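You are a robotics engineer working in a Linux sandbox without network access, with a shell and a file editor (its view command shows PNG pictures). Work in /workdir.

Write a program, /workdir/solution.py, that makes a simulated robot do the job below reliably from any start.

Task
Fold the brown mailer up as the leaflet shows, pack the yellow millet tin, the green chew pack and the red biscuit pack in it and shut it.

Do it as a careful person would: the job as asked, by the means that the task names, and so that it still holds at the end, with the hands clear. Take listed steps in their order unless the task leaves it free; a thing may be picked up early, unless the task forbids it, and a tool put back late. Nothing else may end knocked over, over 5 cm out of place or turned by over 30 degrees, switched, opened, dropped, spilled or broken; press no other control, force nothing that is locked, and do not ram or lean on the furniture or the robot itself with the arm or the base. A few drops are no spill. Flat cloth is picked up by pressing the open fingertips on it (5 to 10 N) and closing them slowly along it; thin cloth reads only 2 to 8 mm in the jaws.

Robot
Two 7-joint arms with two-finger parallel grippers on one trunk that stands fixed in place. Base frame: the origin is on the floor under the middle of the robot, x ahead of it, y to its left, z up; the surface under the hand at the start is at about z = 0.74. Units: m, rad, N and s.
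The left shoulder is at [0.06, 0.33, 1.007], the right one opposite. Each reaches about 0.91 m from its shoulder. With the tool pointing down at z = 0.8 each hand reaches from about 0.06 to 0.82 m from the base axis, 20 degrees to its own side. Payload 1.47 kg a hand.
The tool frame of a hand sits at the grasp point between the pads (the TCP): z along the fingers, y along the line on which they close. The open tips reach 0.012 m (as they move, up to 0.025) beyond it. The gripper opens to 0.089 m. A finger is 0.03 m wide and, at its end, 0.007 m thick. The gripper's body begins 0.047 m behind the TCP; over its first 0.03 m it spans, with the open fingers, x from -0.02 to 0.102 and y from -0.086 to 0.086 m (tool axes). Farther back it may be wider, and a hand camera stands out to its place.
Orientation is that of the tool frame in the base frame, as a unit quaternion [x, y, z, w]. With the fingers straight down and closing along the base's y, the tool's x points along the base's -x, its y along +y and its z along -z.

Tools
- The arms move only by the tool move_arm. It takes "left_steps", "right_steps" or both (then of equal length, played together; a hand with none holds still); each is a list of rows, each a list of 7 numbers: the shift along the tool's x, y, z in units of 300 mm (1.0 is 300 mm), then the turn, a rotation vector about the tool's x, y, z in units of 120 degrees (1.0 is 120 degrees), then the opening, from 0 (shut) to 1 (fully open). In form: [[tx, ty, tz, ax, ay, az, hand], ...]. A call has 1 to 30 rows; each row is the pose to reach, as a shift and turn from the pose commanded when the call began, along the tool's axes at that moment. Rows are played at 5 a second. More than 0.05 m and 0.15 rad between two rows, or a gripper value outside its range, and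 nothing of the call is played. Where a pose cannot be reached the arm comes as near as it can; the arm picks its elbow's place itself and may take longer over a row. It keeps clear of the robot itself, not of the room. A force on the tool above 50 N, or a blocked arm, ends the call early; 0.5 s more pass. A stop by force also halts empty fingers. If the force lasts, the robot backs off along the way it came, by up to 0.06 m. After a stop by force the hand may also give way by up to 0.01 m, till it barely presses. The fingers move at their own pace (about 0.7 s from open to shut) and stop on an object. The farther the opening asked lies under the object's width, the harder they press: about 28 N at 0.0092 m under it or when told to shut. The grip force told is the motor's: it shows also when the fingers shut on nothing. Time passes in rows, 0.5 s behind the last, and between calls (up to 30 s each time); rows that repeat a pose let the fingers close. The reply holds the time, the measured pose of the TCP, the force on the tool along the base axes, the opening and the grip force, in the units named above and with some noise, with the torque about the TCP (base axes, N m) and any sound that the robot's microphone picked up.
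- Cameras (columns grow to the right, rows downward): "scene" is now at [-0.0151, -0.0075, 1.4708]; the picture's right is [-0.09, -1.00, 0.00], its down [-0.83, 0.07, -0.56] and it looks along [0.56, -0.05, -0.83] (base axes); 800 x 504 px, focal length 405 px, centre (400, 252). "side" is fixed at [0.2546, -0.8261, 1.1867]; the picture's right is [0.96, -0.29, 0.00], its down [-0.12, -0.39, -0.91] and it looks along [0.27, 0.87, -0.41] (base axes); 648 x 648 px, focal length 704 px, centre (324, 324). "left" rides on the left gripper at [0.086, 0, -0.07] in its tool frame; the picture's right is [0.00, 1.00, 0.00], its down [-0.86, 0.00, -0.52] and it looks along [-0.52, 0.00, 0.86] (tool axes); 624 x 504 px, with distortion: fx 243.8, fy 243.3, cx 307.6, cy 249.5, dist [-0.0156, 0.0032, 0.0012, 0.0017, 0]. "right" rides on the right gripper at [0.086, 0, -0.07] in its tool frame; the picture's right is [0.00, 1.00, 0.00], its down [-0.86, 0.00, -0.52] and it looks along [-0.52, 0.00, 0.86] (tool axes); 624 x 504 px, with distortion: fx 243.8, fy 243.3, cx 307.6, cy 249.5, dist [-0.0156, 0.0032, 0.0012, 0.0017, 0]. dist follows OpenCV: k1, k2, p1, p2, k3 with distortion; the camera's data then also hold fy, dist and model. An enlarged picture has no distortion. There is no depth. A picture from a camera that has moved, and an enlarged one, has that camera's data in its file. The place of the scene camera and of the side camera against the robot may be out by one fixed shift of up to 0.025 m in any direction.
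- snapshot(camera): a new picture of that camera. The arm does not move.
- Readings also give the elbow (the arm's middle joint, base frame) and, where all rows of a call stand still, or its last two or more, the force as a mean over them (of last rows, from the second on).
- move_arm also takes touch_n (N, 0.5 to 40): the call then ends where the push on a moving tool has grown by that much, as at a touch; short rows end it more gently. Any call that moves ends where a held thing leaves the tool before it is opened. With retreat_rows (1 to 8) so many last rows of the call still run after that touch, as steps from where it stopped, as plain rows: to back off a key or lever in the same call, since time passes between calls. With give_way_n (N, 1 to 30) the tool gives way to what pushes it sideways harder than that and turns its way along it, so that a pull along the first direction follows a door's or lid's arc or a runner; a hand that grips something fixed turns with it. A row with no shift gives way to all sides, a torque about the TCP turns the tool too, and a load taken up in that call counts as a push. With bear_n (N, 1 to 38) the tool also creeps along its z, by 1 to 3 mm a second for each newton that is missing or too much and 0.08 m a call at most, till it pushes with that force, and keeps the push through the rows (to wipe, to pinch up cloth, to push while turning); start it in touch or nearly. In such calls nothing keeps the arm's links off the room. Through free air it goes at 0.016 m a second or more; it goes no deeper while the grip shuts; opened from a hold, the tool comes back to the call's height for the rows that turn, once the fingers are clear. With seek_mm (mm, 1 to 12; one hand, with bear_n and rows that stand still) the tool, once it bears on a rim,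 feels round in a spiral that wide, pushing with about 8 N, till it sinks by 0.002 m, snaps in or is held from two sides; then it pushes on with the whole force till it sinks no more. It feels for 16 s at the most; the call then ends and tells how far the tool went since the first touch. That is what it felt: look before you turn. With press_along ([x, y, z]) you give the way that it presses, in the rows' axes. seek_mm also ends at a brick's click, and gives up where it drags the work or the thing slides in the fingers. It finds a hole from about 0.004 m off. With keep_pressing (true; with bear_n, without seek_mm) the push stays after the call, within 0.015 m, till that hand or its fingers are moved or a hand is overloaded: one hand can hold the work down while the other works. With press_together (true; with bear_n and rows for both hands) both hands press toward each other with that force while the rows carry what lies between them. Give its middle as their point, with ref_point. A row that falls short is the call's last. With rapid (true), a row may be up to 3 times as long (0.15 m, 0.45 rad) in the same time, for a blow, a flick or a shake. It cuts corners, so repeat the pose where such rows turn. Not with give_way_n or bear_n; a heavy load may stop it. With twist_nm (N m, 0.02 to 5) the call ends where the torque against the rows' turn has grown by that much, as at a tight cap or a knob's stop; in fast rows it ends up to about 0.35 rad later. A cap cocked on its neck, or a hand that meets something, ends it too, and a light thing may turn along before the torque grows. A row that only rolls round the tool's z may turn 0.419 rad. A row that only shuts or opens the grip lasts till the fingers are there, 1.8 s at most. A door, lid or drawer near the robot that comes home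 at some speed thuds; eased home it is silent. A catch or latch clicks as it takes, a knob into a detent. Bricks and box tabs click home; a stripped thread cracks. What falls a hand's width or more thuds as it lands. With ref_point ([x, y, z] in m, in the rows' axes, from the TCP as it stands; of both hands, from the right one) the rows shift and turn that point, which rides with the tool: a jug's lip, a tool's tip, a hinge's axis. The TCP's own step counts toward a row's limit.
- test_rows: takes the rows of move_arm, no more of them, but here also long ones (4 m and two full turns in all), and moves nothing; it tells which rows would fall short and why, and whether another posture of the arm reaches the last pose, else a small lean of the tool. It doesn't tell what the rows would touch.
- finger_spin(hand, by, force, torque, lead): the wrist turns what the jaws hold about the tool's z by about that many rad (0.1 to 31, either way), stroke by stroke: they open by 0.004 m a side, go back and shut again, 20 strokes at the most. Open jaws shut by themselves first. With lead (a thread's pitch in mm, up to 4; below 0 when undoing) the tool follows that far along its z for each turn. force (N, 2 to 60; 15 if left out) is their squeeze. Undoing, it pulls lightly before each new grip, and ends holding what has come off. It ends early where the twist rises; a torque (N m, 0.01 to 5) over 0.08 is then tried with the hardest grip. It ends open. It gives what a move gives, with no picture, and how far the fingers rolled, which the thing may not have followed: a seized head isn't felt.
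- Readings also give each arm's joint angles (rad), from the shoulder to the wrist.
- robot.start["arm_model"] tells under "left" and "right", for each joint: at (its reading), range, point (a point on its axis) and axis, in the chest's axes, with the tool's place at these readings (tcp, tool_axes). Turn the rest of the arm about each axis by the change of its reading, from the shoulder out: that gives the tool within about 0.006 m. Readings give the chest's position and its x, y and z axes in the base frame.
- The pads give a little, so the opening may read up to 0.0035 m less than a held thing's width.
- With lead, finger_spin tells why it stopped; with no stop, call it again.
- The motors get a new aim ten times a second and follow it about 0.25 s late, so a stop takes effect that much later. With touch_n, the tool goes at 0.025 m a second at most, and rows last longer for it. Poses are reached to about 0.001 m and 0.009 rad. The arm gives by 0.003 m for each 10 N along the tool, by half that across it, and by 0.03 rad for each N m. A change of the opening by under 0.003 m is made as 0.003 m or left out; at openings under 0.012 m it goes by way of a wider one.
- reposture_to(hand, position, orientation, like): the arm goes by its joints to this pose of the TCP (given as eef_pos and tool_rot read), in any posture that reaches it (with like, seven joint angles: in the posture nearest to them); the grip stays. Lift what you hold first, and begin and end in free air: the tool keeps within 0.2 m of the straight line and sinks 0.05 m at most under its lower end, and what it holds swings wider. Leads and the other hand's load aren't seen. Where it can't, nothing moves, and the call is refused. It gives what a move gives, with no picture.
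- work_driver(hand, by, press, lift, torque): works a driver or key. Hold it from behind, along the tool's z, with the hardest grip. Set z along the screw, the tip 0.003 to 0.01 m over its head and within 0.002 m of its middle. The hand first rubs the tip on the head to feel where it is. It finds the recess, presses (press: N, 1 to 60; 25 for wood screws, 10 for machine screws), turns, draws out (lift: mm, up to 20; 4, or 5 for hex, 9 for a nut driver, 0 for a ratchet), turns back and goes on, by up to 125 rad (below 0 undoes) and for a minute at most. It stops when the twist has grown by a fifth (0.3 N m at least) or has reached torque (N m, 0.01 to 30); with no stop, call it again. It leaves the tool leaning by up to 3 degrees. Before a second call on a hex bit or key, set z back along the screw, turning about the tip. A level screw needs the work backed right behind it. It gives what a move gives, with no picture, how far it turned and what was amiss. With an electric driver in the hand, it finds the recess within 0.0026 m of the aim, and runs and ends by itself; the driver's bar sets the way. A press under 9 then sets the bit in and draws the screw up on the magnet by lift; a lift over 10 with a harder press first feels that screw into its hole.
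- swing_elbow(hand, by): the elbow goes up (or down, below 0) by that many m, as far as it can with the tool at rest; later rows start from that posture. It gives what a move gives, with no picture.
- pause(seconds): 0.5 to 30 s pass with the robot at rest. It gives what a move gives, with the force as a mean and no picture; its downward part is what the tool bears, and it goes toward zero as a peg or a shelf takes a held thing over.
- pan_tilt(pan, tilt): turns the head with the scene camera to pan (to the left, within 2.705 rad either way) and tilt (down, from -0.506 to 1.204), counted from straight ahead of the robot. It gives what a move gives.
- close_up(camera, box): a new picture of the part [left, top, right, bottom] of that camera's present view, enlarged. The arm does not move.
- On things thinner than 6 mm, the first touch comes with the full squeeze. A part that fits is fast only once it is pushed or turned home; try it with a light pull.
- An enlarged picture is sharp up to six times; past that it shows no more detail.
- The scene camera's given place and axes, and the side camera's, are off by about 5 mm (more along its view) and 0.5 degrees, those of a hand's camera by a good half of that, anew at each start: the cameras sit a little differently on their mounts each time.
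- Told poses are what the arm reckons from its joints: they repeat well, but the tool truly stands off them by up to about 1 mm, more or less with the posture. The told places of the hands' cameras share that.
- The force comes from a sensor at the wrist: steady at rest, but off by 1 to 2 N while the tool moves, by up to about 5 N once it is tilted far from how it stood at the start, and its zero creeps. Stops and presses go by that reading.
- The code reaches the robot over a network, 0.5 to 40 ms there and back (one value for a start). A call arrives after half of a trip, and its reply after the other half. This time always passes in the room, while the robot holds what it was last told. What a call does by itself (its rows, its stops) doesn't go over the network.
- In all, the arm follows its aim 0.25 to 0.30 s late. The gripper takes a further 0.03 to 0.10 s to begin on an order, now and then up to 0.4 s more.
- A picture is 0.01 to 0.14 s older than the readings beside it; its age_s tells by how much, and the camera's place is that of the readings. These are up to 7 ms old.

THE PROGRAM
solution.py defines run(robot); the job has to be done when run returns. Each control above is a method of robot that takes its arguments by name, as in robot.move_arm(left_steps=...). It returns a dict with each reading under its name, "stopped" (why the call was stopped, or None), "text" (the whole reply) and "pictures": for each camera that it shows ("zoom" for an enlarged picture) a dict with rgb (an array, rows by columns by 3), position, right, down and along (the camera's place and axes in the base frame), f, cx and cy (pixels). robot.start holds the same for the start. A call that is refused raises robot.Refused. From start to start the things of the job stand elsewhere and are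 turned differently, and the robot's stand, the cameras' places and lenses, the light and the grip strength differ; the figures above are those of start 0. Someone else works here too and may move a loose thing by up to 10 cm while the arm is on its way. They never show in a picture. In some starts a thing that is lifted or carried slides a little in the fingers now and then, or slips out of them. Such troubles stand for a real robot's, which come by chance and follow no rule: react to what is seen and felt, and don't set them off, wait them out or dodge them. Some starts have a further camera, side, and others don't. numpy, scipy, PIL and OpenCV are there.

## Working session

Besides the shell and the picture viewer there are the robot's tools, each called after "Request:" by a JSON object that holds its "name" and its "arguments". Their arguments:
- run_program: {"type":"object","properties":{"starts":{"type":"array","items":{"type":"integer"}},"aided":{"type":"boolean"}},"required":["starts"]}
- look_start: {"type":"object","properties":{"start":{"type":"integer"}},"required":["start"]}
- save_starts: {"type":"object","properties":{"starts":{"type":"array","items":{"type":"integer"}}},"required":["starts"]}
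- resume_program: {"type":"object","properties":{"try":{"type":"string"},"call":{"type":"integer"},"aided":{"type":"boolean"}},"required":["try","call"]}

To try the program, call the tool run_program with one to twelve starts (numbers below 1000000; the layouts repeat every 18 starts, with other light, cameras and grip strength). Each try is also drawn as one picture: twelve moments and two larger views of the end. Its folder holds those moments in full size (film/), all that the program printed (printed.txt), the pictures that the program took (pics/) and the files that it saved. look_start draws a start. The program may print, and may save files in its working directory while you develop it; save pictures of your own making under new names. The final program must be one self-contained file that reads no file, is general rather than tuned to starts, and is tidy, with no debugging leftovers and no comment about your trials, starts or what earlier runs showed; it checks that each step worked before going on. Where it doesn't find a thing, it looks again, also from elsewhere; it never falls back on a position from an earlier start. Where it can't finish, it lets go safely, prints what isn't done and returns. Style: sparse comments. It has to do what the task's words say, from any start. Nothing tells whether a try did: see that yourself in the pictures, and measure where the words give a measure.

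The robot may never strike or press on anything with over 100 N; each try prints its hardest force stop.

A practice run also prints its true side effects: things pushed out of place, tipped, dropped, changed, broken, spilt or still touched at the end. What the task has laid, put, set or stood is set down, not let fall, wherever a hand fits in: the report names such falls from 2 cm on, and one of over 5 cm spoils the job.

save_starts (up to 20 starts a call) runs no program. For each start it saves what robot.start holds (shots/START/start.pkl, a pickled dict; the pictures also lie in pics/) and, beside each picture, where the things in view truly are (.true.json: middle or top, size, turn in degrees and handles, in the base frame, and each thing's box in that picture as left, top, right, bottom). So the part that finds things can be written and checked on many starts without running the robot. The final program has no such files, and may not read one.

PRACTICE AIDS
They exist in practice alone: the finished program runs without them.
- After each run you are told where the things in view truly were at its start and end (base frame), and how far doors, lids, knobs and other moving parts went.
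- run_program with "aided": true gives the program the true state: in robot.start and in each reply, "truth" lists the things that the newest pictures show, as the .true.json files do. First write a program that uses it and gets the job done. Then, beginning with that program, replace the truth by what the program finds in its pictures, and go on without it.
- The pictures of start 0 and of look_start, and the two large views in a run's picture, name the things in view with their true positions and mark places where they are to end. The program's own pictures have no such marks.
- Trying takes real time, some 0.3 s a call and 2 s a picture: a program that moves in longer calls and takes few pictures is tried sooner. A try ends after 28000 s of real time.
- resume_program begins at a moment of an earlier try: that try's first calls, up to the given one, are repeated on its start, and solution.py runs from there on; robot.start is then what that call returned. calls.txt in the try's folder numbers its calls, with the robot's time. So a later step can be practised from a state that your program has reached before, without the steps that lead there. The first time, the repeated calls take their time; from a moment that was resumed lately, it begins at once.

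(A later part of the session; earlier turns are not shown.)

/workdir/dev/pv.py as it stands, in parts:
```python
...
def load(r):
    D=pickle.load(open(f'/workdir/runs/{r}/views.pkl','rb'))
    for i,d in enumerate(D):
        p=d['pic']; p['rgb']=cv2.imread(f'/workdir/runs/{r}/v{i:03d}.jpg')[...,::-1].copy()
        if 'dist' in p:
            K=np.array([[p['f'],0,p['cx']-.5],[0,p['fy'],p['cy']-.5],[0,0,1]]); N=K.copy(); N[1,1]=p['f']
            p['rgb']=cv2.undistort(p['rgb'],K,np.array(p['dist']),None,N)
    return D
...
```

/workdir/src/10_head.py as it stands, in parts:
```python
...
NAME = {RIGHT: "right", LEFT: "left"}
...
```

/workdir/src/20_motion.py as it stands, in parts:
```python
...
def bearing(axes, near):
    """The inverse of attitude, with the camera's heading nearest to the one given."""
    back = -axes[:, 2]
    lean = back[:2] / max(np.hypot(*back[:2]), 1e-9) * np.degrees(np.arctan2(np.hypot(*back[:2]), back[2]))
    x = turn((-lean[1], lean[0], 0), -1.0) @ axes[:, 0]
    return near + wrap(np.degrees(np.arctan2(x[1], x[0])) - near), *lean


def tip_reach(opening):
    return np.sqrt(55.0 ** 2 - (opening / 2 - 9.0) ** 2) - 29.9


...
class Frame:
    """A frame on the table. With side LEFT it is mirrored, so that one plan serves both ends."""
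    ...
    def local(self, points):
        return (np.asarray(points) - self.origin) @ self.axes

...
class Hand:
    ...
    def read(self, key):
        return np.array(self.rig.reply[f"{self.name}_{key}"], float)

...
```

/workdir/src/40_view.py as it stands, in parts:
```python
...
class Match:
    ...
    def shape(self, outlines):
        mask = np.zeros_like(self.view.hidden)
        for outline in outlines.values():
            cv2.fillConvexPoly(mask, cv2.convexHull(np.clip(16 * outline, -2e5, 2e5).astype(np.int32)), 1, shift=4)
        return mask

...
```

```bash
cd /workdir && cat dev/pv.py dev/pv2.py dev/mv.py dev/off.py dev/model.py; nproc; free -g
```

```text
import sys,pickle,time,numpy as np,cv2,glob
for f in ('10_head','20_motion','30_blank','40_view'): exec(open(f'/workdir/src/{f}.py').read())
np.set_printoptions(precision=1,suppress=True,linewidth=200)
def load(r):
    D=pickle.load(open(f'/workdir/runs/{r}/views.pkl','rb'))
    for i,d in enumerate(D):
        p=d['pic']; p['rgb']=cv2.imread(f'/workdir/runs/{r}/v{i:03d}.jpg')[...,::-1].copy()
        if 'dist' in p:
            K=np.array([[p['f'],0,p['cx']-.5],[0,p['fy'],p['cy']-.5],[0,0,1]]); N=K.copy(); N[1,1]=p['f']
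            p['rgb']=cv2.undistort(p['rgb'],K,np.array(p['dist']),None,N)
    return D
def balls(reply):
    out=[]
    for s,n in NAME.items():
        A=Rotation.from_quat(reply[n+'_tool_rot']).as_matrix(); t=1000*np.array(reply[n+'_eef_pos']); e=1000*np.array(reply[n+'_elbow'])
        pt=lambda x,z,r:(*(t+A@vec(x,0,z)),r)
        chain=[(60,-330*s,1007,75),(*e,75),pt(0,-240,72),pt(0,-150,50),pt(0,-70,58),pt(0,10,22)]
        out+=[b for a,c in zip(chain,chain[1:]) for b in np.linspace(a,c,14)]+list(np.linspace(pt(30,-130,15),pt(90,-82,26),5))
    return out
def draw(m,st,path=None):
    im=m.view.rgb.copy(); im[m.view.card==0]//=2
    for o in m.outlines(st).values(): cv2.polylines(im,[(16*(o[:len(o)//2]+o[len(o)//2:])/2).astype(np.int32)],True,(0,255,255),1,cv2.LINE_AA,4)
    if path: cv2.imwrite(path,im[...,::-1])
    return im[...,::-1]
FLAT={**dict.fromkeys(PANELS,0.0)}
def search(view,edge):
    g=view.ground(); m=(view.card>0)&(g[...,0]<edge+450)
    w=view.depth(g[m])**3; c=np.average(g[m],0,w)
    st={**FLAT,'x':c[0],'y':c[1],'yaw':-90}; M=Match(view,st)
    cands=[{**st,'yaw':a,**dict(zip('xy',c-rz(a)@MIDDLE))} for a in range(-180,180,10)]
    cands=sorted(cands,key=M.score)[-4:]
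    st=M.best(st,[M.climb(s,('x','y','yaw'),(16,8,4)) for s in cands])
    return M,st
def calibrate(D,verbose=True):
    d=D[0]; v=View(d['pic']); edge=table_edge(v); v.hide(balls(d['reply'])); v.sort_pixels(edge)
    M,st=search(v,edge)
    K=('x','y','yaw','near')
    d=D[1]; v=View(d['pic']); v.hide(balls(d['reply'])); v.sort_pixels(edge); M=Match(v,st); st=M.climb(st,K,(8,4,2,1,.5,.25))
    T=np.array(d['frame']); E=lambda s:vec(s['x']-T[0],s['y']-T[1],wrap(s['yaw']-T[2]),s['near'])
    hs=[]
    for d in D[2:4]:
        h=View(d['pic']); h.sort_pixels(edge+20); H=Match(h,st); s=H.climb({**st,'near':0.},K,(16,8,4,2,1,.5,.25)); hs.append(s)
        if verbose: print('   hand',E(s),np.round(H.agreement(s),2))
    true={k:np.mean([s[k] for s in hs]) for k in K}
    R=rz(true['yaw']-st['yaw']); mend=(R,R@(st['near']*M.ray-Match.frame(st).origin)+Match.frame(true).origin)
    e2=table_edge(View(D[0]['pic'],mend))
    if verbose: print('scene',E(st),np.round(M.agreement(st),2),'hands',E(true),'edge',edge,e2,D[0]['edge']+2)
    return mend,{**FLAT,**{k:true[k] for k in K[:3]}},e2
if __name__=='__main__':
    for r in sys.argv[1:]:
        t=time.time(); calibrate(load(r)); print(r,round(time.time()-t,1),'s')
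exec(open('/workdir/dev/pv.py').read().replace("__name__=='__main__'","False"))
def short(k): return k if isinstance(k,str) else NAME[k[1]][0].upper()+k[0].replace(' ear','E').replace('front','f').replace('back','b')
def scan(h,*r): return [{h:float(a)} for a in range(*r)]
def loose(tag):
    s=LEFT if 'left' in tag else RIGHT
    if 'raising the front' in tag: return [scan('front',0,90,5)]
    if 'raising the back' in tag: return [scan('back',0,90,5)]
    if 'creasing' in tag: return [scan('front',30,95,4),scan('back',30,95,4)]
    if 'ears' in tag: return [scan('front',50,95,4),scan(('front ear',s),0,100,6),scan(('back ear',s),0,100,6)]
    if 'rolling' in tag: return [scan('front',50,95,4),scan('back',50,95,4),[dict(zip([(k,s) for k in('outer','top','inner')],a)) for a in((0,0,0),(45,0,0),(50,50,0),(50,55,50),(90,90,90))]]
    if 'wing' in tag: return [scan(('wing',s),0,100,6)]+([scan('flap',0,70,5)] if s==LEFT else [])
    if 'shut' in tag: return [[{'lid':a,'flap':b} for a,b in((0,50),(20,60),(45,60),(60,60),(70,100),(80,97),(90,90))]]
    return []
def look(v,st,groups):
    M=Match(v,st); P=('x','y','yaw')
    hs=list({h for g in groups for h in g[0]})
    st=M.climb(st,P,(16,6,2))
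    for k in range(2):
        for g in groups: st=M.best(st,g+[{}],list(g[0]))
        st=M.climb(st,P,(4,2,1))
    extra=[h for h in('back',) if h not in hs and st[h]>20]
    st=M.climb(st,hs+extra,(4,2,1))
    return M,M.climb(st,P,(1,.5,.25))
if __name__=='__main__':
  for r in sys.argv[1:]:
    D=load(r); mend,st,edge=calibrate(D,False); print(r); ims=[]
    for i,d in enumerate(D):
        if i<4 or d['tag'].startswith(('hand','held','find')): continue
        t=time.time(); v=View(d['pic'],mend); v.hide(balls(d['reply'])); v.sort_pixels(edge)
        T=np.array(d['frame'])
        if abs(wrap(st['yaw']-T[2]))>10 and st['front']<10: st['yaw']=T[2]+8
        M,st=look(v,st,loose(d['tag']))
        e=Frame(*T).local(Match.frame(st).origin)[:2]
        A=' '.join(f"{short(k)}={st[k]:.0f}/{a:.0f}" for k,a in d['ang'].items() if k in d['fresh'] and abs(st[k]-a)>4)
        print(f"{i:2d} {d['tag'][:20]:20s} {e} {wrap(st['yaw']-T[2]):4.1f} {np.round(M.agreement(st)[:2],2).tolist()} {M.agreement(st)[2]/1000:.0f} {time.time()-t:.1f}s",A)
        draw(M,st,f'/tmp/f_{r}_{i}.png')
import sys,pickle,cv2,numpy as np
r=sys.argv[1]; D=pickle.load(open(f'runs/{r}/views.pkl','rb')); ids=[int(a) for a in sys.argv[2:]] or range(len(D))
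if len(sys.argv)==2:
    print([(i,d['tag'][:18]) for i,d in enumerate(D)]); sys.exit()
ims=[]
for i in ids:
    a=cv2.imread(f'runs/{r}/v{i:03d}.jpg'); s=min(440/a.shape[1],350/a.shape[0]); a=cv2.resize(a,None,fx=s,fy=s,interpolation=cv2.INTER_AREA)
    a=np.pad(a,((0,350-a.shape[0]),(0,440-a.shape[1]),(0,0))); cv2.putText(a,f"{i} {D[i]['tag']}",(4,16),0,0.5,(0,255,255),1); ims.append(a)
while len(ims)%4: ims.append(ims[0]*0)
cv2.imwrite('/tmp/a.png',np.vstack([np.hstack(ims[k:k+4]) for k in range(0,len(ims),4)]))
import numpy as np
for f in ('src/10_head.py','src/20_motion.py','src/30_blank.py','dev/model.py'): exec(open('/workdir/'+f).read())
LO=np.array([-3.054,-2.025,-3.054,-0.052,-3.054,-1.658,-3.054]); HI=np.array([3.054,2.059,3.054,3.159,3.054,3.107,3.054])
def ik(p,q0,h='right',nom=None,it=60):
    c,R=tcp(p); q=np.array(q0,float)
    for k in range(it):
        P,A,t,Q=fk(h,q); e=np.r_[c-t,200*Rotation.from_matrix(R@Q.T).as_rotvec()]
        J=np.vstack([np.cross(A,t-P).T,200*A.T]); Ji=J.T@np.linalg.inv(J@J.T+30*np.eye(6))
        d=Ji@e
        if nom is not None and k<it-10: d+=(np.eye(7)-Ji@J)@((nom-q)*[1,1,1,0,1,0,0])*0.3
        q=np.clip(q+d*min(1,0.3/max(np.abs(d).max(),1e-9)),LO,HI)
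        if nom is None and np.abs(e).max()<0.05: break
    return q,np.abs(e).max()
NOM=np.array([0.8,-0.3,-0.5,1.8,-0.3,1.7,0])
def track(poses,x0,y0=0,nom=NOM):
    f=Frame(x0,y0); p0=f.to_base(pose((240,-20,230),poses[0][3])); q=NOM.copy(); q[6]=np.radians(-poses[0][3]-230)
    q,e=ik(p0,q,nom=NOM); out=[]
    for p in poses:
        p=f.to_base(p)
        for k in range(1,7): q,e=ik(p0+(p-p0)*k/6,q,nom=nom,it=20)
        p0=p; out.append((q.copy(),e))
    return out
def show(tag,poses,xs=(385,510)):
    for x0 in xs:
        o=track(poses,x0); m=min((np.minimum(q-LO,HI-q).min(),int(np.minimum(q-LO,HI-q).argmin())+1) for q,e in o)
        low=min(min(min(a[2],b[2])-r-740 for a,b,r in capsules('right',q)) for q,e in o)
        print(f'{tag:14s} x0={x0} err={max(e for q,e in o):.1f} margin={m[0]:.2f}(j{m[1]}) low={low:.0f} q={np.round(o[-1][0],2)} elbow={fk("right",o[-1][0])[0][3].round()}')

F=Frame(480,0)
def clear(p,ang,skip=(),side=RIGHT):
    b=F.of(side).to_base(p); c={k:v for k,v in hand_card(b,F,ang).items() if not (k[0]=='tip' and k[1] in skip)}
    z=min(v[:,2].min()-743 for k,v in cloud(b).items() if k!='tip')
    m=min(c.items(),key=lambda t:t[1]) if c else (None,20)
    return (f"{m[1]:.0f}"+(f"({m[0][0]}-{m[0][1] if isinstance(m[0][1],str) else m[0][1][0]})" if m[1]<10 else '')+(f" z{z:.0f}" if z<15 else ''))
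np.set_printoptions(precision=1,suppress=True,linewidth=200)
import numpy as np
from scipy.spatial.transform import Rotation as _R
_AM={'left':{'at':[0.75032,-0.27838,-0.09966,2.03418,-0.02793,1.38492,-2.48133],'point':[[0.06,0.33,0.0],[0.06,0.33,0.0],[0.0011,0.3849,0.2817],[0.0414,0.3545,0.2961],[0.32,0.1411,0.3088],[0.32,0.1411,0.3088],[0.38,0.0946,0.2118]],'axis':[[0.0,0.0,-1.0],[0.6819,0.7314,0.0],[0.201,-0.1874,-0.9615],[0.6086,0.793,-0.0273],[-0.7765,0.6023,0.1851],[0.6129,0.7901,0.0002],[0.0002,-0.0003,1.0]],'tcp':[0.38,0.0946,0.062]},
'right':{'at':[1.32296,-0.70337,-0.73688,2.12564,-0.44942,1.57603,-2.42653],'point':[[0.06,-0.33,0.0],[0.06,-0.33,0.0],[0.0135,-0.5137,0.2234],[0.055,-0.4936,0.2486],[0.3354,-0.2947,0.3202],[0.3354,-0.2947,0.3202],[0.3928,-0.2449,0.2232]],'axis':[[0.0,0.0,1.0],[-0.9695,0.2452,0.0],[-0.1586,-0.6271,0.7626],[-0.5923,0.6784,0.4347],[0.755,0.6557,0.0054],[-0.6557,0.755,0.0003],[-0.0001,0.0003,-1.0]],'tcp':[0.3927,-0.2448,0.0735]}}
def fk(h,q):
    m=_AM[h]; R=np.eye(3); t=np.zeros(3); P=[]; A=[]
    for i in range(7):
        p=np.array(m['point'][i])*1000+[0,0,1007]; a=np.array(m['axis'][i]); a=a/np.linalg.norm(a)
        P.append(R@p+t); A.append(R@a)
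        Ri=_R.from_rotvec(a*(q[i]-m['at'][i])).as_matrix(); t=t+R@(p-Ri@p); R=R@Ri
    return np.array(P),np.array(A),R@(np.array(m['tcp'])*1000+[0,0,1007])+t,R@np.diag([-1.,1,-1])
def capsules(h,q):
    P,A,_,R=fk(h,q); f=A[4]*np.sign(A[4]@(P[4]-P[3])); w=P[6]-R[:,2]*97
    return [(P[3],P[4]-f*170,55),(P[4]-f*170,P[4],50),(P[4]-A[5]*35,P[4]+A[5]*35,48),(P[4],w,42),(w,P[6],42),(P[1],P[2],65)]
def _box(x0,x1,y0,y1,z0,z1,x2=None,d=4.):
    n=lambda a,b:np.linspace(a,b,max(2,int(abs(b-a)/d)+2))
    X,Y,Z=np.meshgrid(n(x0,x1),n(y0,y1),n(z0,z1),indexing='ij'); m=np.ones(X.shape,bool); m[1:-1,1:-1,1:-1]=False
    if x2: X=X*(x2+(1-x2)*(Z-z0)/(z1-z0))
    return np.stack([X[m],Y[m],Z[m]],1)
def _bar(a,b,r,hx):
    a,b=np.array(a,float),np.array(b,float); L=np.linalg.norm(b-a); u=(b-a)/L; v=np.array([-u[1],u[0]])
    B=_box(-hx,hx,-r,r,-r*0.7,L+r*0.7); yz=a+B[:,1:2]*v+B[:,2:3]*u
    return np.c_[B[:,0],yz]
_cache={}
def hand_cloud(o):
    k=int(round(o))
    if k not in _cache:
        w=k/2; t=np.sqrt(55**2-(w-9)**2)-29.9; parts={}
        tips=[];fing=[]
        for s in (1,-1):
            tips.append(_box(-15,15,w,w+6,t-40,t,d=3)*[1,s,1]); tips.append(_box(-8,8,w+6,w+13,t-40,t-10,d=3)*[1,s,1])
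            ko=np.array([w+26,t-61]); d=ko-[35,-91]; d/=np.linalg.norm(d); el=np.array([35,-91])+d*46+np.array([d[1],-d[0]])*20
            fing+= [b*[1,s,1] for b in (_bar((w+11,t-46),ko,6,8),_bar((w+11,t-46),(20,-76),6,14),_bar(ko,el,6,6),_bar(el,(35,-91),6,6))]
        parts['tip']=np.vstack(tips); parts['link']=np.vstack(fing)
        parts['body']=np.vstack([_box(-25,25,-52,52,-150,-47,38/25,6),_box(-57,-34,-18,18,-121,-83,d=6)])
        parts['cam']=np.vstack([_box(76,106,-13,13,-100,-64,d=6),np.linspace((35,0,-128),(85,0,-92),12)])
        a=np.linspace(0,6.28,30); parts['wrist']=np.array([(39*np.cos(b),39*np.sin(b),z) for b in a for z in np.arange(-250,-145,10)])
        _cache[k]=parts
    return _cache[k]
from scipy.spatial import cKDTree
def cloud(p):
    c,R=tcp(p); return {k:v@R.T+c for k,v in hand_cloud(max(p[6],0)).items()}
def hand_hand(p,q):
    A,B=cloud(p),cloud(q); T=cKDTree(np.vstack(list(B.values())))
    return min((T.query(v)[0].min(),k) for k,v in A.items())
def _seg(P,a,b):
    t=np.clip((P-a)@(b-a)/max((b-a)@(b-a),1e-9),0,1); return np.linalg.norm(P-a-t[:,None]*(b-a),axis=1)
def arm_arm(qs,ps):
    C={h:capsules(h,qs[h]) for h in qs}; best=1e9; low=1e9
    for h,o in (('left','right'),('right','left')):
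        H=np.vstack(list(cloud(ps[o]).values()))
        for a,b,r in C[h]:
            best=min(best,_seg(H,a,b).min()-r); low=min(low,min(a[2],b[2])-r-740)
            for c,d,s in C[o]: best=min(best,_seg(np.linspace(c,d,12),a,b).min()-r-s)
    return best,low
def hand_card(p,frame,angles):
    out={}; C={k:frame.of(RIGHT).local(v) for k,v in cloud(p).items()}
    for name,(R,t) in placements(angles).items():
        poly=np.array(PANELS[name][3],float); a=poly; b=np.roll(poly,-1,0)
        for k,v in C.items():
            L=(v-t)@R; near=np.abs(L[:,2]-HALF)<30
            if not near.any(): continue
            L=L[near]; e=b-a; D=L[:,None,:2]-a; u=np.clip((D*e).sum(2)/(e*e).sum(1),0,1); d=np.linalg.norm(D-u[...,None]*e,axis=2).min(1)
            cr=((a[:,1]>L[:,None,1])!=(b[:,1]>L[:,None,1]))&(L[:,None,0]<a[:,0]+(L[:,None,1]-a[:,1])*e[:,0]/np.where(e[:,1]==0,1e-9,e[:,1]))
            d[cr.sum(1)%2==1]=0
            m=np.hypot(d,np.maximum(np.abs(L[:,2]-HALF)-HALF,0)).min()
            if m<20: out[(k,name)]=round(float(m),1)
    return out
2
               total        used        free      shared  buff/cache   available
Mem:               3           0           3           0           0           3
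Swap:              0           0           0
```

```bash
cd /workdir && python3 dev/mv.py 048_start1 && python3 dev/pv2.py 048_start1 048_start14
```

```text
[(0, 'survey'), (1, 'start'), (2, 'calib'), (3, 'calib'), (4, 'hand red biscuit p'), (5, 'hand yellow millet'), (6, 'making room'), (7, 'raising the front '), (8, 'raising the front '), (9, 'raising the front '), (10, 'raising the front '), (11, 'raising the front '), (12, 'raising the back w'), (13, 'raising the back w'), (14, 'creasing the long '), (15, 'creasing the long '), (16, 'creasing the long '), (17, 'folding the right '), (18, 'folding the right '), (19, 'folding the left e'), (20, 'folding the left e'), (21, 'rolling the left w'), (22, 'rolling the left w'), (23, 'rolling the right '), (24, 'rolling the right '), (25, 'hand green chew pa'), (26, 'packing the green '), (27, 'held green chew pa'), (28, 'packing the green '), (29, 'hand red biscuit p'), (30, 'packing the red bi'), (31, 'held red biscuit p'), (32, 'packing the red bi'), (33, 'hand yellow millet'), (34, 'packing the yellow'), (35, 'held yellow millet'), (36, 'packing the yellow'), (37, 'folding the right '), (38, 'folding the right '), (39, 'folding the left w'), (40, 'folding the left w'), (41, 'shutting the lid'), (42, 'shutting the lid')]
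048_start1
 6 making room          [ 1.5 -0.3] -0.5 [0.98, 0.98] 102 0.1s 
 7 raising the front wa [2.2 0.4] -0.5 [0.98, 0.98] 102 0.2s 
 8 raising the front wa [1.6 0.6] -0.2 [0.99, 0.96] 93 0.2s 
 9 raising the front wa [0.9 0.9] -0.3 [0.99, 0.95] 92 0.2s 
10 raising the front wa [0.1 0.4] -0.1 [0.99, 0.97] 78 0.1s front=-5/0
11 raising the front wa [-0.2  0.5] -0.0 [0.98, 0.97] 69 0.2s 
12 raising the back wal [-0.1  2.3] -0.5 [0.79, 0.97] 43 0.2s 
13 raising the back wal [-9.7 34.4] -10.5 [0.83, 0.62] 60 0.2s back=50/44
14 creasing the long wa [0.9 1.1] -0.4 [0.98, 0.9] 111 0.2s 
15 creasing the long wa [1.4 0.7] -0.5 [0.98, 0.99] 103 0.2s 
16 creasing the long wa [1.3 5.9] -0.7 [0.98, 0.93] 97 0.2s LfE=0/-6 RfE=0/-6 front=54/83
17 folding the right ea [0.5 4.4] -0.3 [0.84, 0.87] 61 0.2s LfE=0/-6 front=54/90
18 folding the right ea [1.2 3.6] -0.5 [0.98, 0.87] 105 0.3s LfE=0/-6
19 folding the left ear [1.1 5.3] -0.5 [0.98, 0.84] 77 0.3s front=54/90
20 folding the left ear [0.  0.8] -0.2 [0.98, 0.87] 102 0.2s 
21 rolling the left wal [2.4 1.6] -0.1 [0.99, 0.92] 74 0.2s RbE=80/90
22 rolling the left wal [2.5 2. ] -0.4 [0.99, 0.93] 82 0.2s 
23 rolling the right wa [2.1 1.9] -0.9 [0.94, 0.77] 69 0.2s LbE=85/90 back=62/88
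24 rolling the right wa [2.1 1.4] -0.2 [0.98, 0.95] 68 0.2s Rinner=94/89 RbE=80/90
26 packing the green ch [3.2 1.2] -0.1 [0.96, 0.99] 27 0.1s Rinner=94/89 front=58/90 RbE=80/90
28 packing the green ch [2.3 2.5] -0.4 [0.97, 0.96] 67 0.1s Rinner=94/89 RbE=80/90
30 packing the red bisc [2.3 1.7] -0.5 [0.93, 0.99] 26 0.1s LbE=85/90 front=58/90
32 packing the red bisc [2.3 2.5] -0.4 [0.96, 0.96] 66 0.1s Rinner=94/89 RbE=80/90
34 packing the yellow m [1.7 1.4] -0.3 [0.91, 0.99] 25 0.1s Rinner=94/89 front=58/90 RbE=80/90
36 packing the yellow m [2.3 2.1] -0.1 [0.95, 0.96] 65 0.1s Rinner=94/89
37 folding the right wi [1.1 1.9] -0.1 [0.95, 0.94] 46 0.2s LbE=85/90 Rinner=94/89 front=58/90
38 folding the right wi [2.1 2.3] -0.4 [0.95, 0.94] 62 0.2s Rinner=94/89 RbE=80/90
39 folding the left win [2.9 1.2] -0.6 [0.96, 0.93] 43 0.2s Rinner=94/89 front=58/90 RbE=80/90
40 folding the left win [2.9 1. ]  0.3 [0.92, 1.0] 45 0.2s Rinner=94/89 RbE=80/90 flap=56/51
41 shutting the lid     [2.9 1.2] -0.4 [0.92, 0.99] 45 0.1s LbE=85/90 front=58/90 flap=56/51
42 shutting the lid     [2.3 0.9] -0.1 [0.95, 1.0] 31 0.1s Rinner=94/89 RbE=80/90
048_start14
 6 making room          [ 2.2 -1.3]  0.2 [0.98, 0.98] 104 0.1s 
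 7 raising the front wa [ 2.2 -1.3]  0.2 [0.98, 0.98] 104 0.1s 
 8 raising the front wa [ 2.7 -1.7]  0.1 [0.98, 0.96] 86 0.2s 
 9 raising the front wa [ 2.3 -1.8] -0.4 [0.98, 0.97] 78 0.2s 
10 raising the front wa [1.6 0.4] -0.1 [0.96, 0.95] 87 0.2s 
11 raising the front wa [2.8 0. ] -0.2 [0.99, 0.93] 96 0.2s 
12 raising the front wa [ 1.7 -0.2] -0.2 [0.99, 0.96] 82 0.2s front=-6/0
13 raising the front wa [ 1.7 -0.2] -0.1 [0.98, 0.97] 74 0.2s 
14 raising the back wal [ 3.5 -0. ] -0.1 [0.85, 0.99] 52 0.2s 
15 raising the back wal [ 0.3 10.7] -3.1 [0.86, 0.83] 68 0.2s back=62/44
16 creasing the long wa [3.5 0.1] -0.4 [0.99, 0.91] 112 0.2s 
17 creasing the long wa [ 3.7 -0.4] -0.3 [0.98, 0.99] 105 0.2s 
18 creasing the long wa [4.2 3.9] -0.1 [0.98, 0.97] 96 0.2s front=60/80
19 folding the right ea [3.6 1.7] -0.4 [0.83, 0.93] 56 0.3s front=59/90 RfE=2/-3
20 folding the right ea [4.  0.1] -0.5 [0.99, 0.89] 104 0.2s 
21 folding the left ear [2.  1.2] -0.5 [0.99, 0.92] 68 0.3s 
22 folding the left ear [3.  0.1]  0.1 [0.98, 0.94] 101 0.2s LfE=0/87
23 rolling the left wal [3.4 1.5]  0.1 [0.98, 0.88] 73 0.2s back=79/84 LfE=0/87 RbE=82/90
24 rolling the left wal [3.8 2. ] -0.1 [0.98, 0.88] 82 0.2s LfE=0/90
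25 rolling the right wa [2.5 3.8] -1.4 [0.98, 0.9] 66 0.2s LbE=85/90 LfE=0/90 front=57/90
26 rolling the right wa [3.7 3.6]  0.0 [0.97, 0.86] 68 0.2s LfE=0/90 RbE=82/90 Rinner=95/90
28 packing the green ch [4.3 3.6]  0.1 [0.94, 0.99] 23 0.1s front=57/90 RbE=82/90 Rinner=95/90
30 packing the green ch [3.7 3.8]  0.1 [0.96, 0.87] 67 0.1s LfE=0/90 RbE=82/90 Rinner=95/90
32 packing the red bisc [4.5 3.9]  0.1 [0.93, 0.96] 17 0.1s LbE=85/90 LfE=0/90 front=57/90
34 packing the red bisc [4.  4.1] -0.3 [0.95, 0.88] 65 0.1s LfE=0/90 RbE=82/90 Rinner=95/90
36 packing the yellow m [3.5 4. ] -0.3 [0.91, 0.99] 23 0.1s LfE=0/90 front=57/90 Rinner=95/90
38 packing the yellow m [4.  4.1] -0.3 [0.94, 0.88] 65 0.1s LfE=0/90 Rinner=95/90
39 folding the right wi [2.2 4.3]  0.0 [0.92, 0.78] 51 0.2s LbE=85/90 back=77/89 LfE=0/90 front=57/90 Rinner=95/90
40 folding the right wi [1.8 2.6]  3.5 [0.91, 0.86] 66 0.2s LfE=0/90 RbE=82/90 Rwing=85/90 Rinner=95/90
41 folding the left win [3.4 4.3]  4.2 [0.92, 0.88] 46 0.2s back=72/89 LfE=0/90 front=57/90 RbE=82/90 Rwing=85/90 Rinner=95/90
42 folding the left win [1.9 4.9]  3.5 [0.76, 0.91] 50 0.2s LfE=0/90 flap=-17/51 RbE=82/90 Rwing=85/90 Rinner=95/90
43 shutting the lid     [0.9 4.7]  3.4 [0.76, 0.9] 49 0.1s LbE=85/90 back=70/89 LfE=0/90 front=57/90 flap=-17/51 Rwing=85/90
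44 shutting the lid     [4.  3.2] -0.1 [0.95, 1.0] 31 0.2s LfE=0/90 RbE=82/90 Rwing=85/90 Rinner=95/90
```

```bash
cd /workdir && cat > dev/fm.py <<'E'
import sys,cv2,numpy as np
r=sys.argv[1]; ims=[]; W,H=(int(a) for a in (sys.argv[2].split('x')))
for i in sys.argv[3:]:
    a=cv2.imread(f'/tmp/f_{r}_{i}.png'); s=min(W/a.shape[1],H/a.shape[0]); a=cv2.resize(a,None,fx=s,fy=s,interpolation=cv2.INTER_AREA)
    a=np.pad(a,((0,H-a.shape[0]),(0,W-a.shape[1]),(0,0))); cv2.putText(a,i,(4,16),0,0.5,(0,255,255),1); ims.append(a)
n=1760//W
while len(ims)%n: ims.append(ims[0]*0)
cv2.imwrite('/tmp/a.png',np.vstack([np.hstack(ims[k:k+n]) for k in range(0,len(ims),n)]))
E
python3 dev/fm.py 048_start14 580x480 14 15 18 19 22 25 28 40 42
```

```text
(no output)
```

View /tmp/a.png

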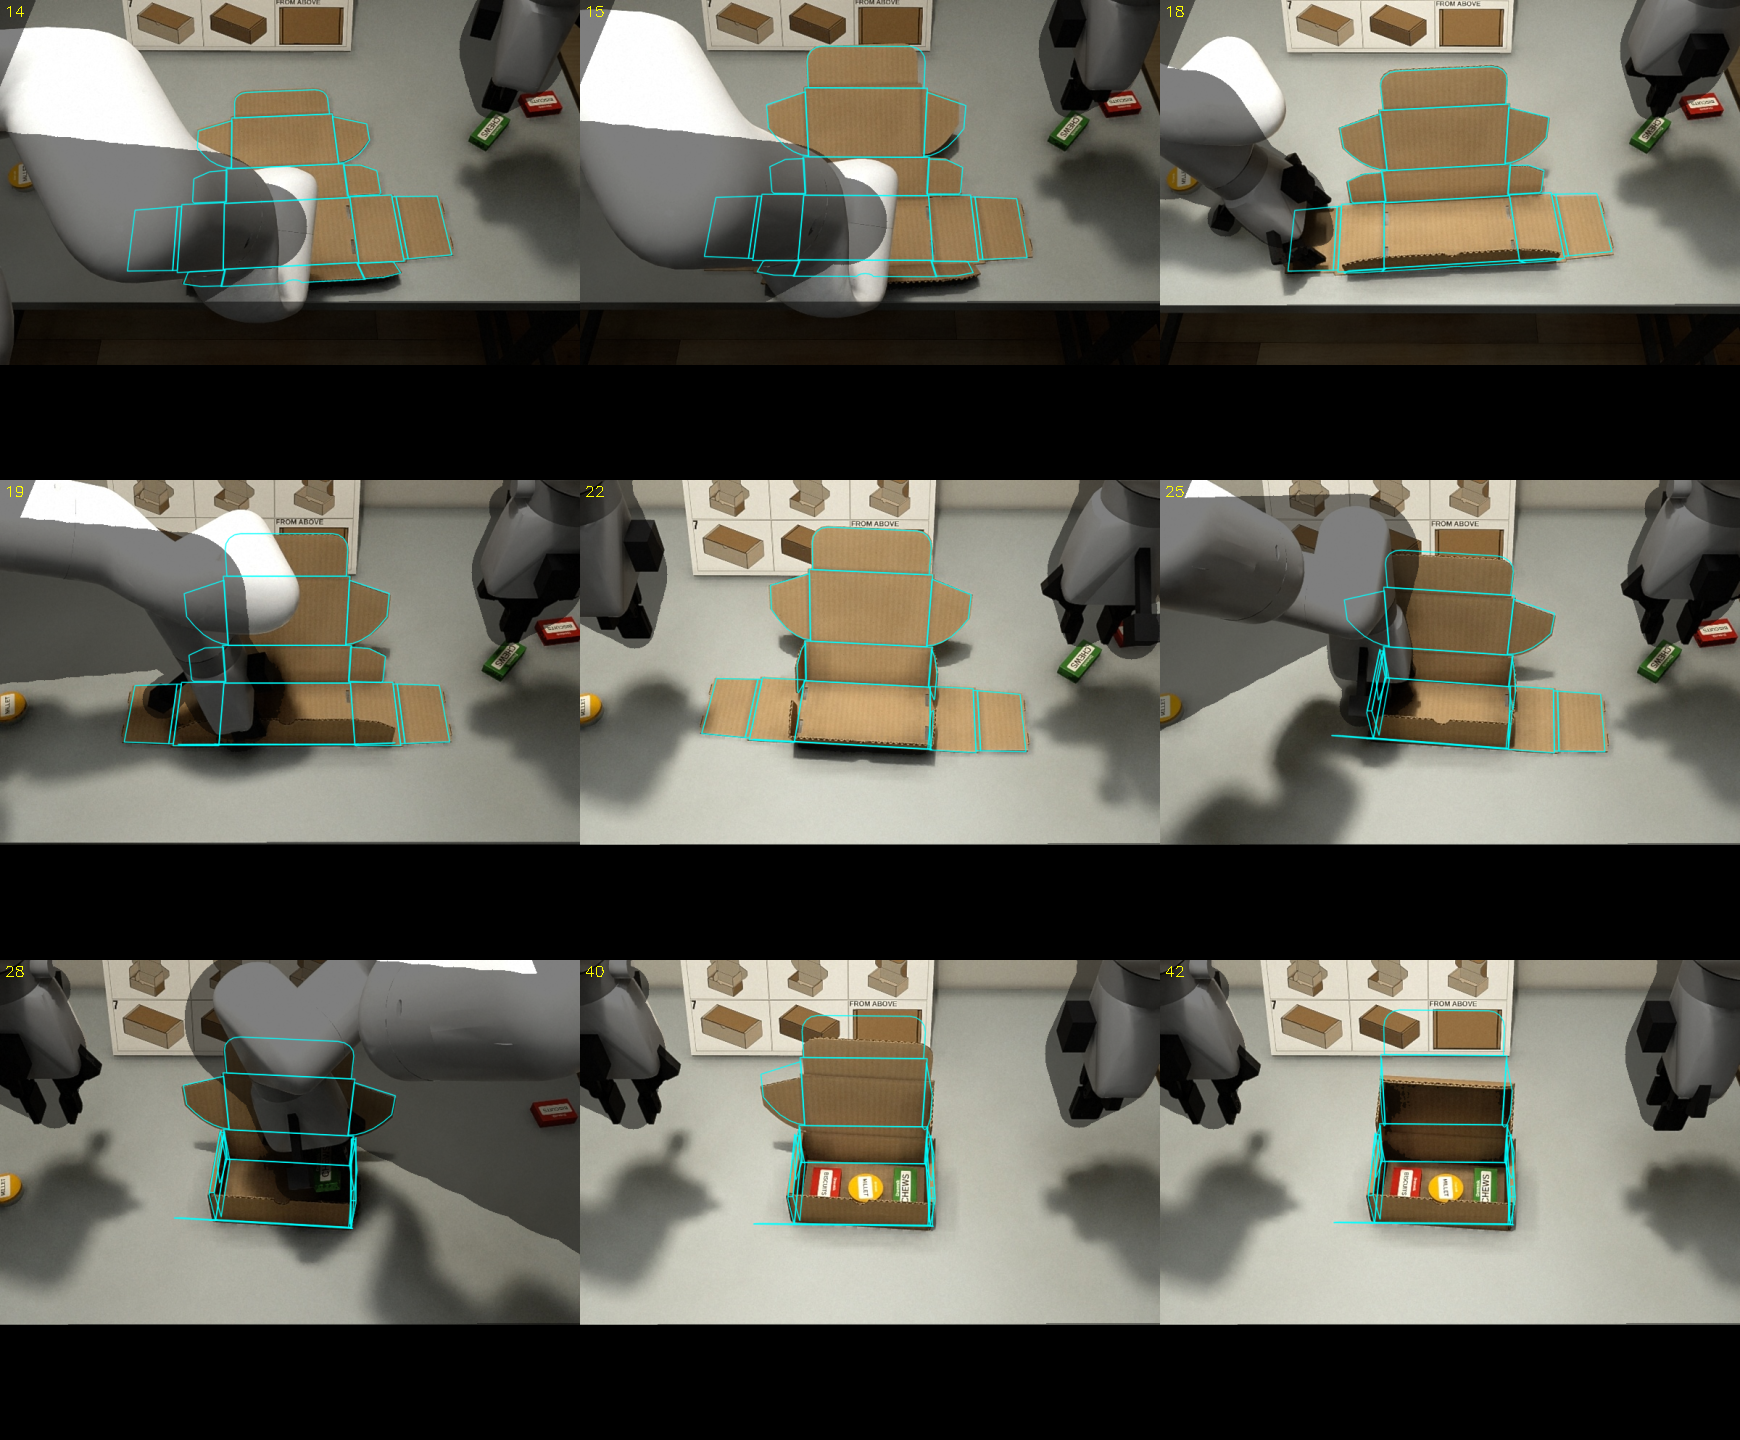

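```bash
cd /workdir && python3 dev/pv.py 048_start1 048_start6 048_start9 048_start14 048_start15 048_start16 && cat > /tmp/g.py <<'E'
exec(open('/workdir/dev/pv.py').read().replace("__name__=='__main__'","False"))
for r in ('048_start1','048_start6','048_start14'):
    D=pickle.load(open(f'/workdir/runs/{r}/views.pkl','rb'))
    for i,d in enumerate(D):
        for s,n in NAME.items():
            R=d['reply']; A=Rotation.from_quat(R[n+'_tool_rot']).as_matrix(); t=1000*np.array(R[n+'_eef_pos'])
            f=Frame(*d['frame'],side=s); w=1000*R[n+'_width']
            p=f.local(t+A[:,2]*tip_reach(w))
            if p[2]<45 and 1.5<w<12: print(r,i,d['tag'][:22],n,p,round(w,1),np.round(bearing(f.axes.T@A@np.diag([1,s,1]),-180),1))
E
python3 /tmp/g.py
```

```text
   hand [ 3.   1.9 -0.5  0. ] [     1.       1.  138972.2]
   hand [-1.5 -4.3 -0.4  0. ] [     1.       1.  137116.7]
scene [ 3.5 -6.1 -0.6 -3. ] [     1.       1.  101744.1] hands [ 0.7 -1.2 -0.4  0. ] edge 349.0 345.0 350
048_start1 0.7 s
   hand [-1.5 -1.3  0.5 -9. ] [     1.       1.  141175.6]
   hand [ 0.5  2.2  0.2 -7.5] [     1.      1. 140735.]
scene [27.7 -7.8  0.6  6. ] [     1.       1.  105759.4] hands [-0.5  0.5  0.3 -8.2] edge 319.0 294.0 300
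048_start6 0.6 s
   hand [ 0.2  1.1  0.6 -4.5] [     1.       1.  148468.5]
   hand [-1.8  0.6  0.6 -3. ] [     1.       1.  129062.9]
scene [ 29.2 -10.4  -0.2  12. ] [     1.       1.  107595.7] hands [-0.8  0.9  0.6 -3.8] edge 321.0 294.0 300
048_start9 0.5 s
   hand [ 5.2 -0.5  0.1 -9. ] [     1.       1.  132173.3]
   hand [-1.6 -3.   0.2 -9.8] [     1.      1. 135901.]
scene [-4.8  6.8  0.2 -9. ] [     1.       1.  102641.4] hands [ 1.8 -1.7  0.2 -9.4] edge 291.0 295.0 300
048_start14 0.7 s
   hand [ 0.7  0.5  1.  -3. ] [     1.       1.  131425.8]
   hand [-1.  -1.5  0.7 -3. ] [     1.       1.  152320.2]
scene [-3.3 12.7  0.6 11.2] [     1.       1.  111070.7] hands [-0.2 -0.5  0.9 -3. ] edge 239.0 246.0 250
048_start15 0.6 s
   hand [ 2.5 -0.5  0.5 -6. ] [     1.       1.  134227.4]
   hand [-1.5 -1.5  0.1 -7.5] [     1.       1.  154021.2]
scene [13.   5.5  0.1 -0.8] [    1.      1.  98282.9] hands [ 0.5 -1.   0.3 -6.8] edge 406.0 392.0 400
048_start16 0.6 s
048_start1 17 folding the right ears left [ 43.1 -56.2  36.6] 2.8 [-359.9   14.9    0.1]
048_start1 19 folding the left ears right [ 41.4 -57.2  35.4] 2.8 [-0.2 14.8 -0.1]
048_start1 21 rolling the left wall right [96.1 -0.4 30.1] 2.8 [-89.9   0.1   0. ]
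048_start1 23 rolling the right wall left [95.7 -0.3 29.8] 9.6 [-89.9   0.2   0.1]
048_start1 37 folding the right wing left [ 42.6 -56.5  35.9] 2.8 [-0.  15.  -0.2]
048_start1 39 folding the left wing  right [ 42.4 -57.2  36.1] 2.8 [-0.4 14.8  0. ]
048_start6 17 folding the right ears left [ 42.2 -55.6  36.4] 2.7 [-359.9   15.2   -0. ]
048_start6 19 folding the left ears right [ 41.9 -56.3  35.2] 2.7 [-0. 15.  0.]
048_start6 21 rolling the left wall right [95.1  0.6 30.1] 3.0 [-90.1   0.   -0.1]
048_start6 23 rolling the right wall left [94.8  0.4 29.7] 9.5 [-89.7  -0.1   0. ]
048_start14 19 folding the right ears left [ 42.1 -56.2  35.7] 2.7 [-0.1 14.7  0.1]
048_start14 21 folding the left ears right [ 42.6 -56.6  35.5] 2.7 [-360.    15.2   -0.1]
048_start14 23 rolling the left wall right [95.   0.7 30.3] 2.7 [-89.7  -0.   -0. ]
048_start14 25 rolling the right wall left [94.3  0.1 29.3] 9.5 [-89.7   0.2  -0. ]
048_start14 39 folding the right wing left [ 42.2 -56.3  35.7] 2.7 [-0.1 15.  -0.1]
048_start14 41 folding the left wing  right [ 42.3 -56.5  36.1] 2.7 [-0.  14.9  0.2]
```

```bash
cd /workdir && python3 - <<'E'
import json,glob,collections
c=collections.Counter()
for k in range(18):
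    for f in glob.glob(f'shots/{k}/pics/*scene.true.json'):
        T=json.load(open(f)); T=T if isinstance(T,list) else T.get('things',T)
        print(k,[(t['name'][:9],[int(1000*a) for a in t['centre'][:2]],t.get('yaw')) for t in T if 'centre' in t and not t['name'].startswith('brown mailer ') and 'now' not in t])
E
python3 - <<'E'
import cv2,numpy as np,pickle
ims=[]
for r in ('048_start1','048_start6','048_start9','048_start14','048_start15','048_start16'):
    ims.append(cv2.resize(cv2.imread(f'/workdir/runs/{r}/v000.jpg'),(586,369),interpolation=cv2.INTER_AREA))
cv2.imwrite('/tmp/a.png',np.vstack([np.hstack(ims[:3]),np.hstack(ims[3:])]))
E
```

```text
0 [('brown mai', [453, -70], -69.0), ('yellow mi', [600, 274], 97.0), ('green che', [386, -354], 30.0), ('red biscu', [571, -404], -151.0)]
1 [('brown mai', [512, -81], -59.0), ('yellow mi', [528, 185], 78.0), ('green che', [645, -358], 148.0), ('red biscu', [742, -332], -37.0)]
2 [('brown mai', [560, -95], -96.0), ('yellow mi', [591, 289], 29.0), ('green che', [502, -398], -148.0), ('red biscu', [663, -316], -102.0)]
3 [('brown mai', [443, 41], -84.0), ('yellow mi', [595, 308], -132.0), ('green che', [476, -309], 0.0), ('red biscu', [684, -163], -49.0)]
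4 [('brown mai', [493, 5], -80.0), ('yellow mi', [658, 289], -5.0), ('green che', [630, -179], 116.0), ('red biscu', [618, -366], -173.0)]
5 [('brown mai', [557, -12], -50.0), ('yellow mi', [484, 370], 56.0), ('green che', [596, -335], 160.0), ('red biscu', [744, -271], 94.0)]
6 [('brown mai', [512, -150], -119.0), ('yellow mi', [728, 50], -129.0), ('green che', [380, -453], 158.0), ('red biscu', [556, -489], 130.0)]
7 [('brown mai', [515, -6], -66.0), ('yellow mi', [573, 291], -142.0), ('green che', [472, -360], 119.0), ('red biscu', [747, -187], 3.0)]
8 [('brown mai', [523, 60], -113.0), ('yellow mi', [472, 360], -4.0), ('green che', [633, -251], -168.0), ('red biscu', [712, -283], -92.0)]
9 [('brown mai', [621, -60], 107.0), ('yellow mi', [528, 264], -130.0), ('green che', [514, -427], -33.0), ('red biscu', [630, -379], 61.0)]
10 [('brown mai', [442, -78], -70.0), ('yellow mi', [678, 356], 87.0), ('green che', [648, -248], 0.0), ('red biscu', [603, -378], 39.0)]
11 [('brown mai', [440, 8], -55.0), ('yellow mi', [463, 267], 148.0), ('green che', [627, -217], 3.0), ('red biscu', [607, -368], -84.0)]
12 [('brown mai', [462, 97], -92.0), ('yellow mi', [645, 334], 94.0), ('green che', [524, -310], -95.0), ('red biscu', [674, -143], -121.0)]
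13 [('brown mai', [467, -120], -88.0), ('yellow mi', [666, 159], 112.0), ('green che', [511, -449], 156.0), ('red biscu', [633, -320], -28.0)]
14 [('brown mai', [541, 49], -20.0), ('yellow mi', [503, 408], 16.0), ('green che', [591, -259], 139.0), ('red biscu', [686, -194], 99.0)]
15 [('brown mai', [422, -68], -81.0), ('yellow mi', [531, 177], -142.0), ('green che', [317, -425], 71.0), ('red biscu', [643, -360], -33.0)]
16 [('brown mai', [572, 4], -102.0), ('yellow mi', [634, 356], -116.0), ('green che', [595, -295], -119.0), ('red biscu', [776, -224], 151.0)]
17 [('brown mai', [478, 13], -70.0), ('yellow mi', [515, 312], 160.0), ('green che', [419, -412], -164.0), ('red biscu', [619, -319], 104.0)]
```

View /tmp/a.png

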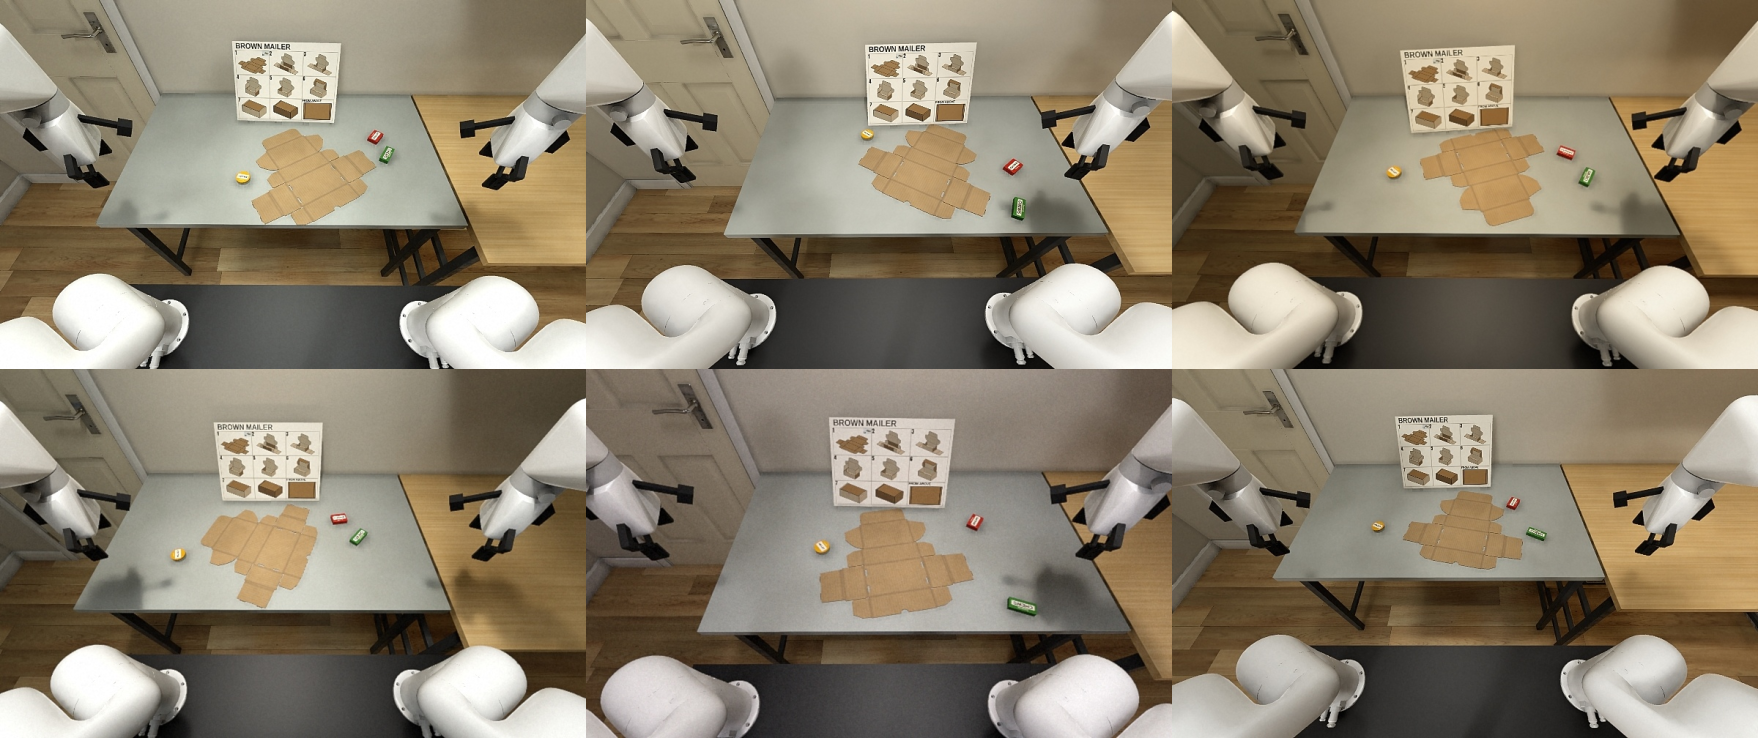

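```bash
cd /workdir && python3 - <<'E'
import cv2,numpy as np,pickle
ims=[]
for r in ('048_start1','048_start6','048_start9','048_start14','048_start15','048_start16'):
    D=pickle.load(open(f'/workdir/runs/{r}/views.pkl','rb'))
    for i,d in enumerate(D):
        if d['tag'].startswith(('hand','held')):
            a=cv2.resize(cv2.imread(f'/workdir/runs/{r}/v{i:03d}.jpg'),(250,202),interpolation=cv2.INTER_AREA); cv2.putText(a,f"{r[9:]}:{i}",(4,16),0,0.5,(0,255,255),1); ims.append(a)
while len(ims)%7: ims.append(ims[0]*0)
cv2.imwrite('/tmp/a.png',np.vstack([np.hstack(ims[k:k+7]) for k in range(0,len(ims),7)]))
E
```

```text
(no output)
```

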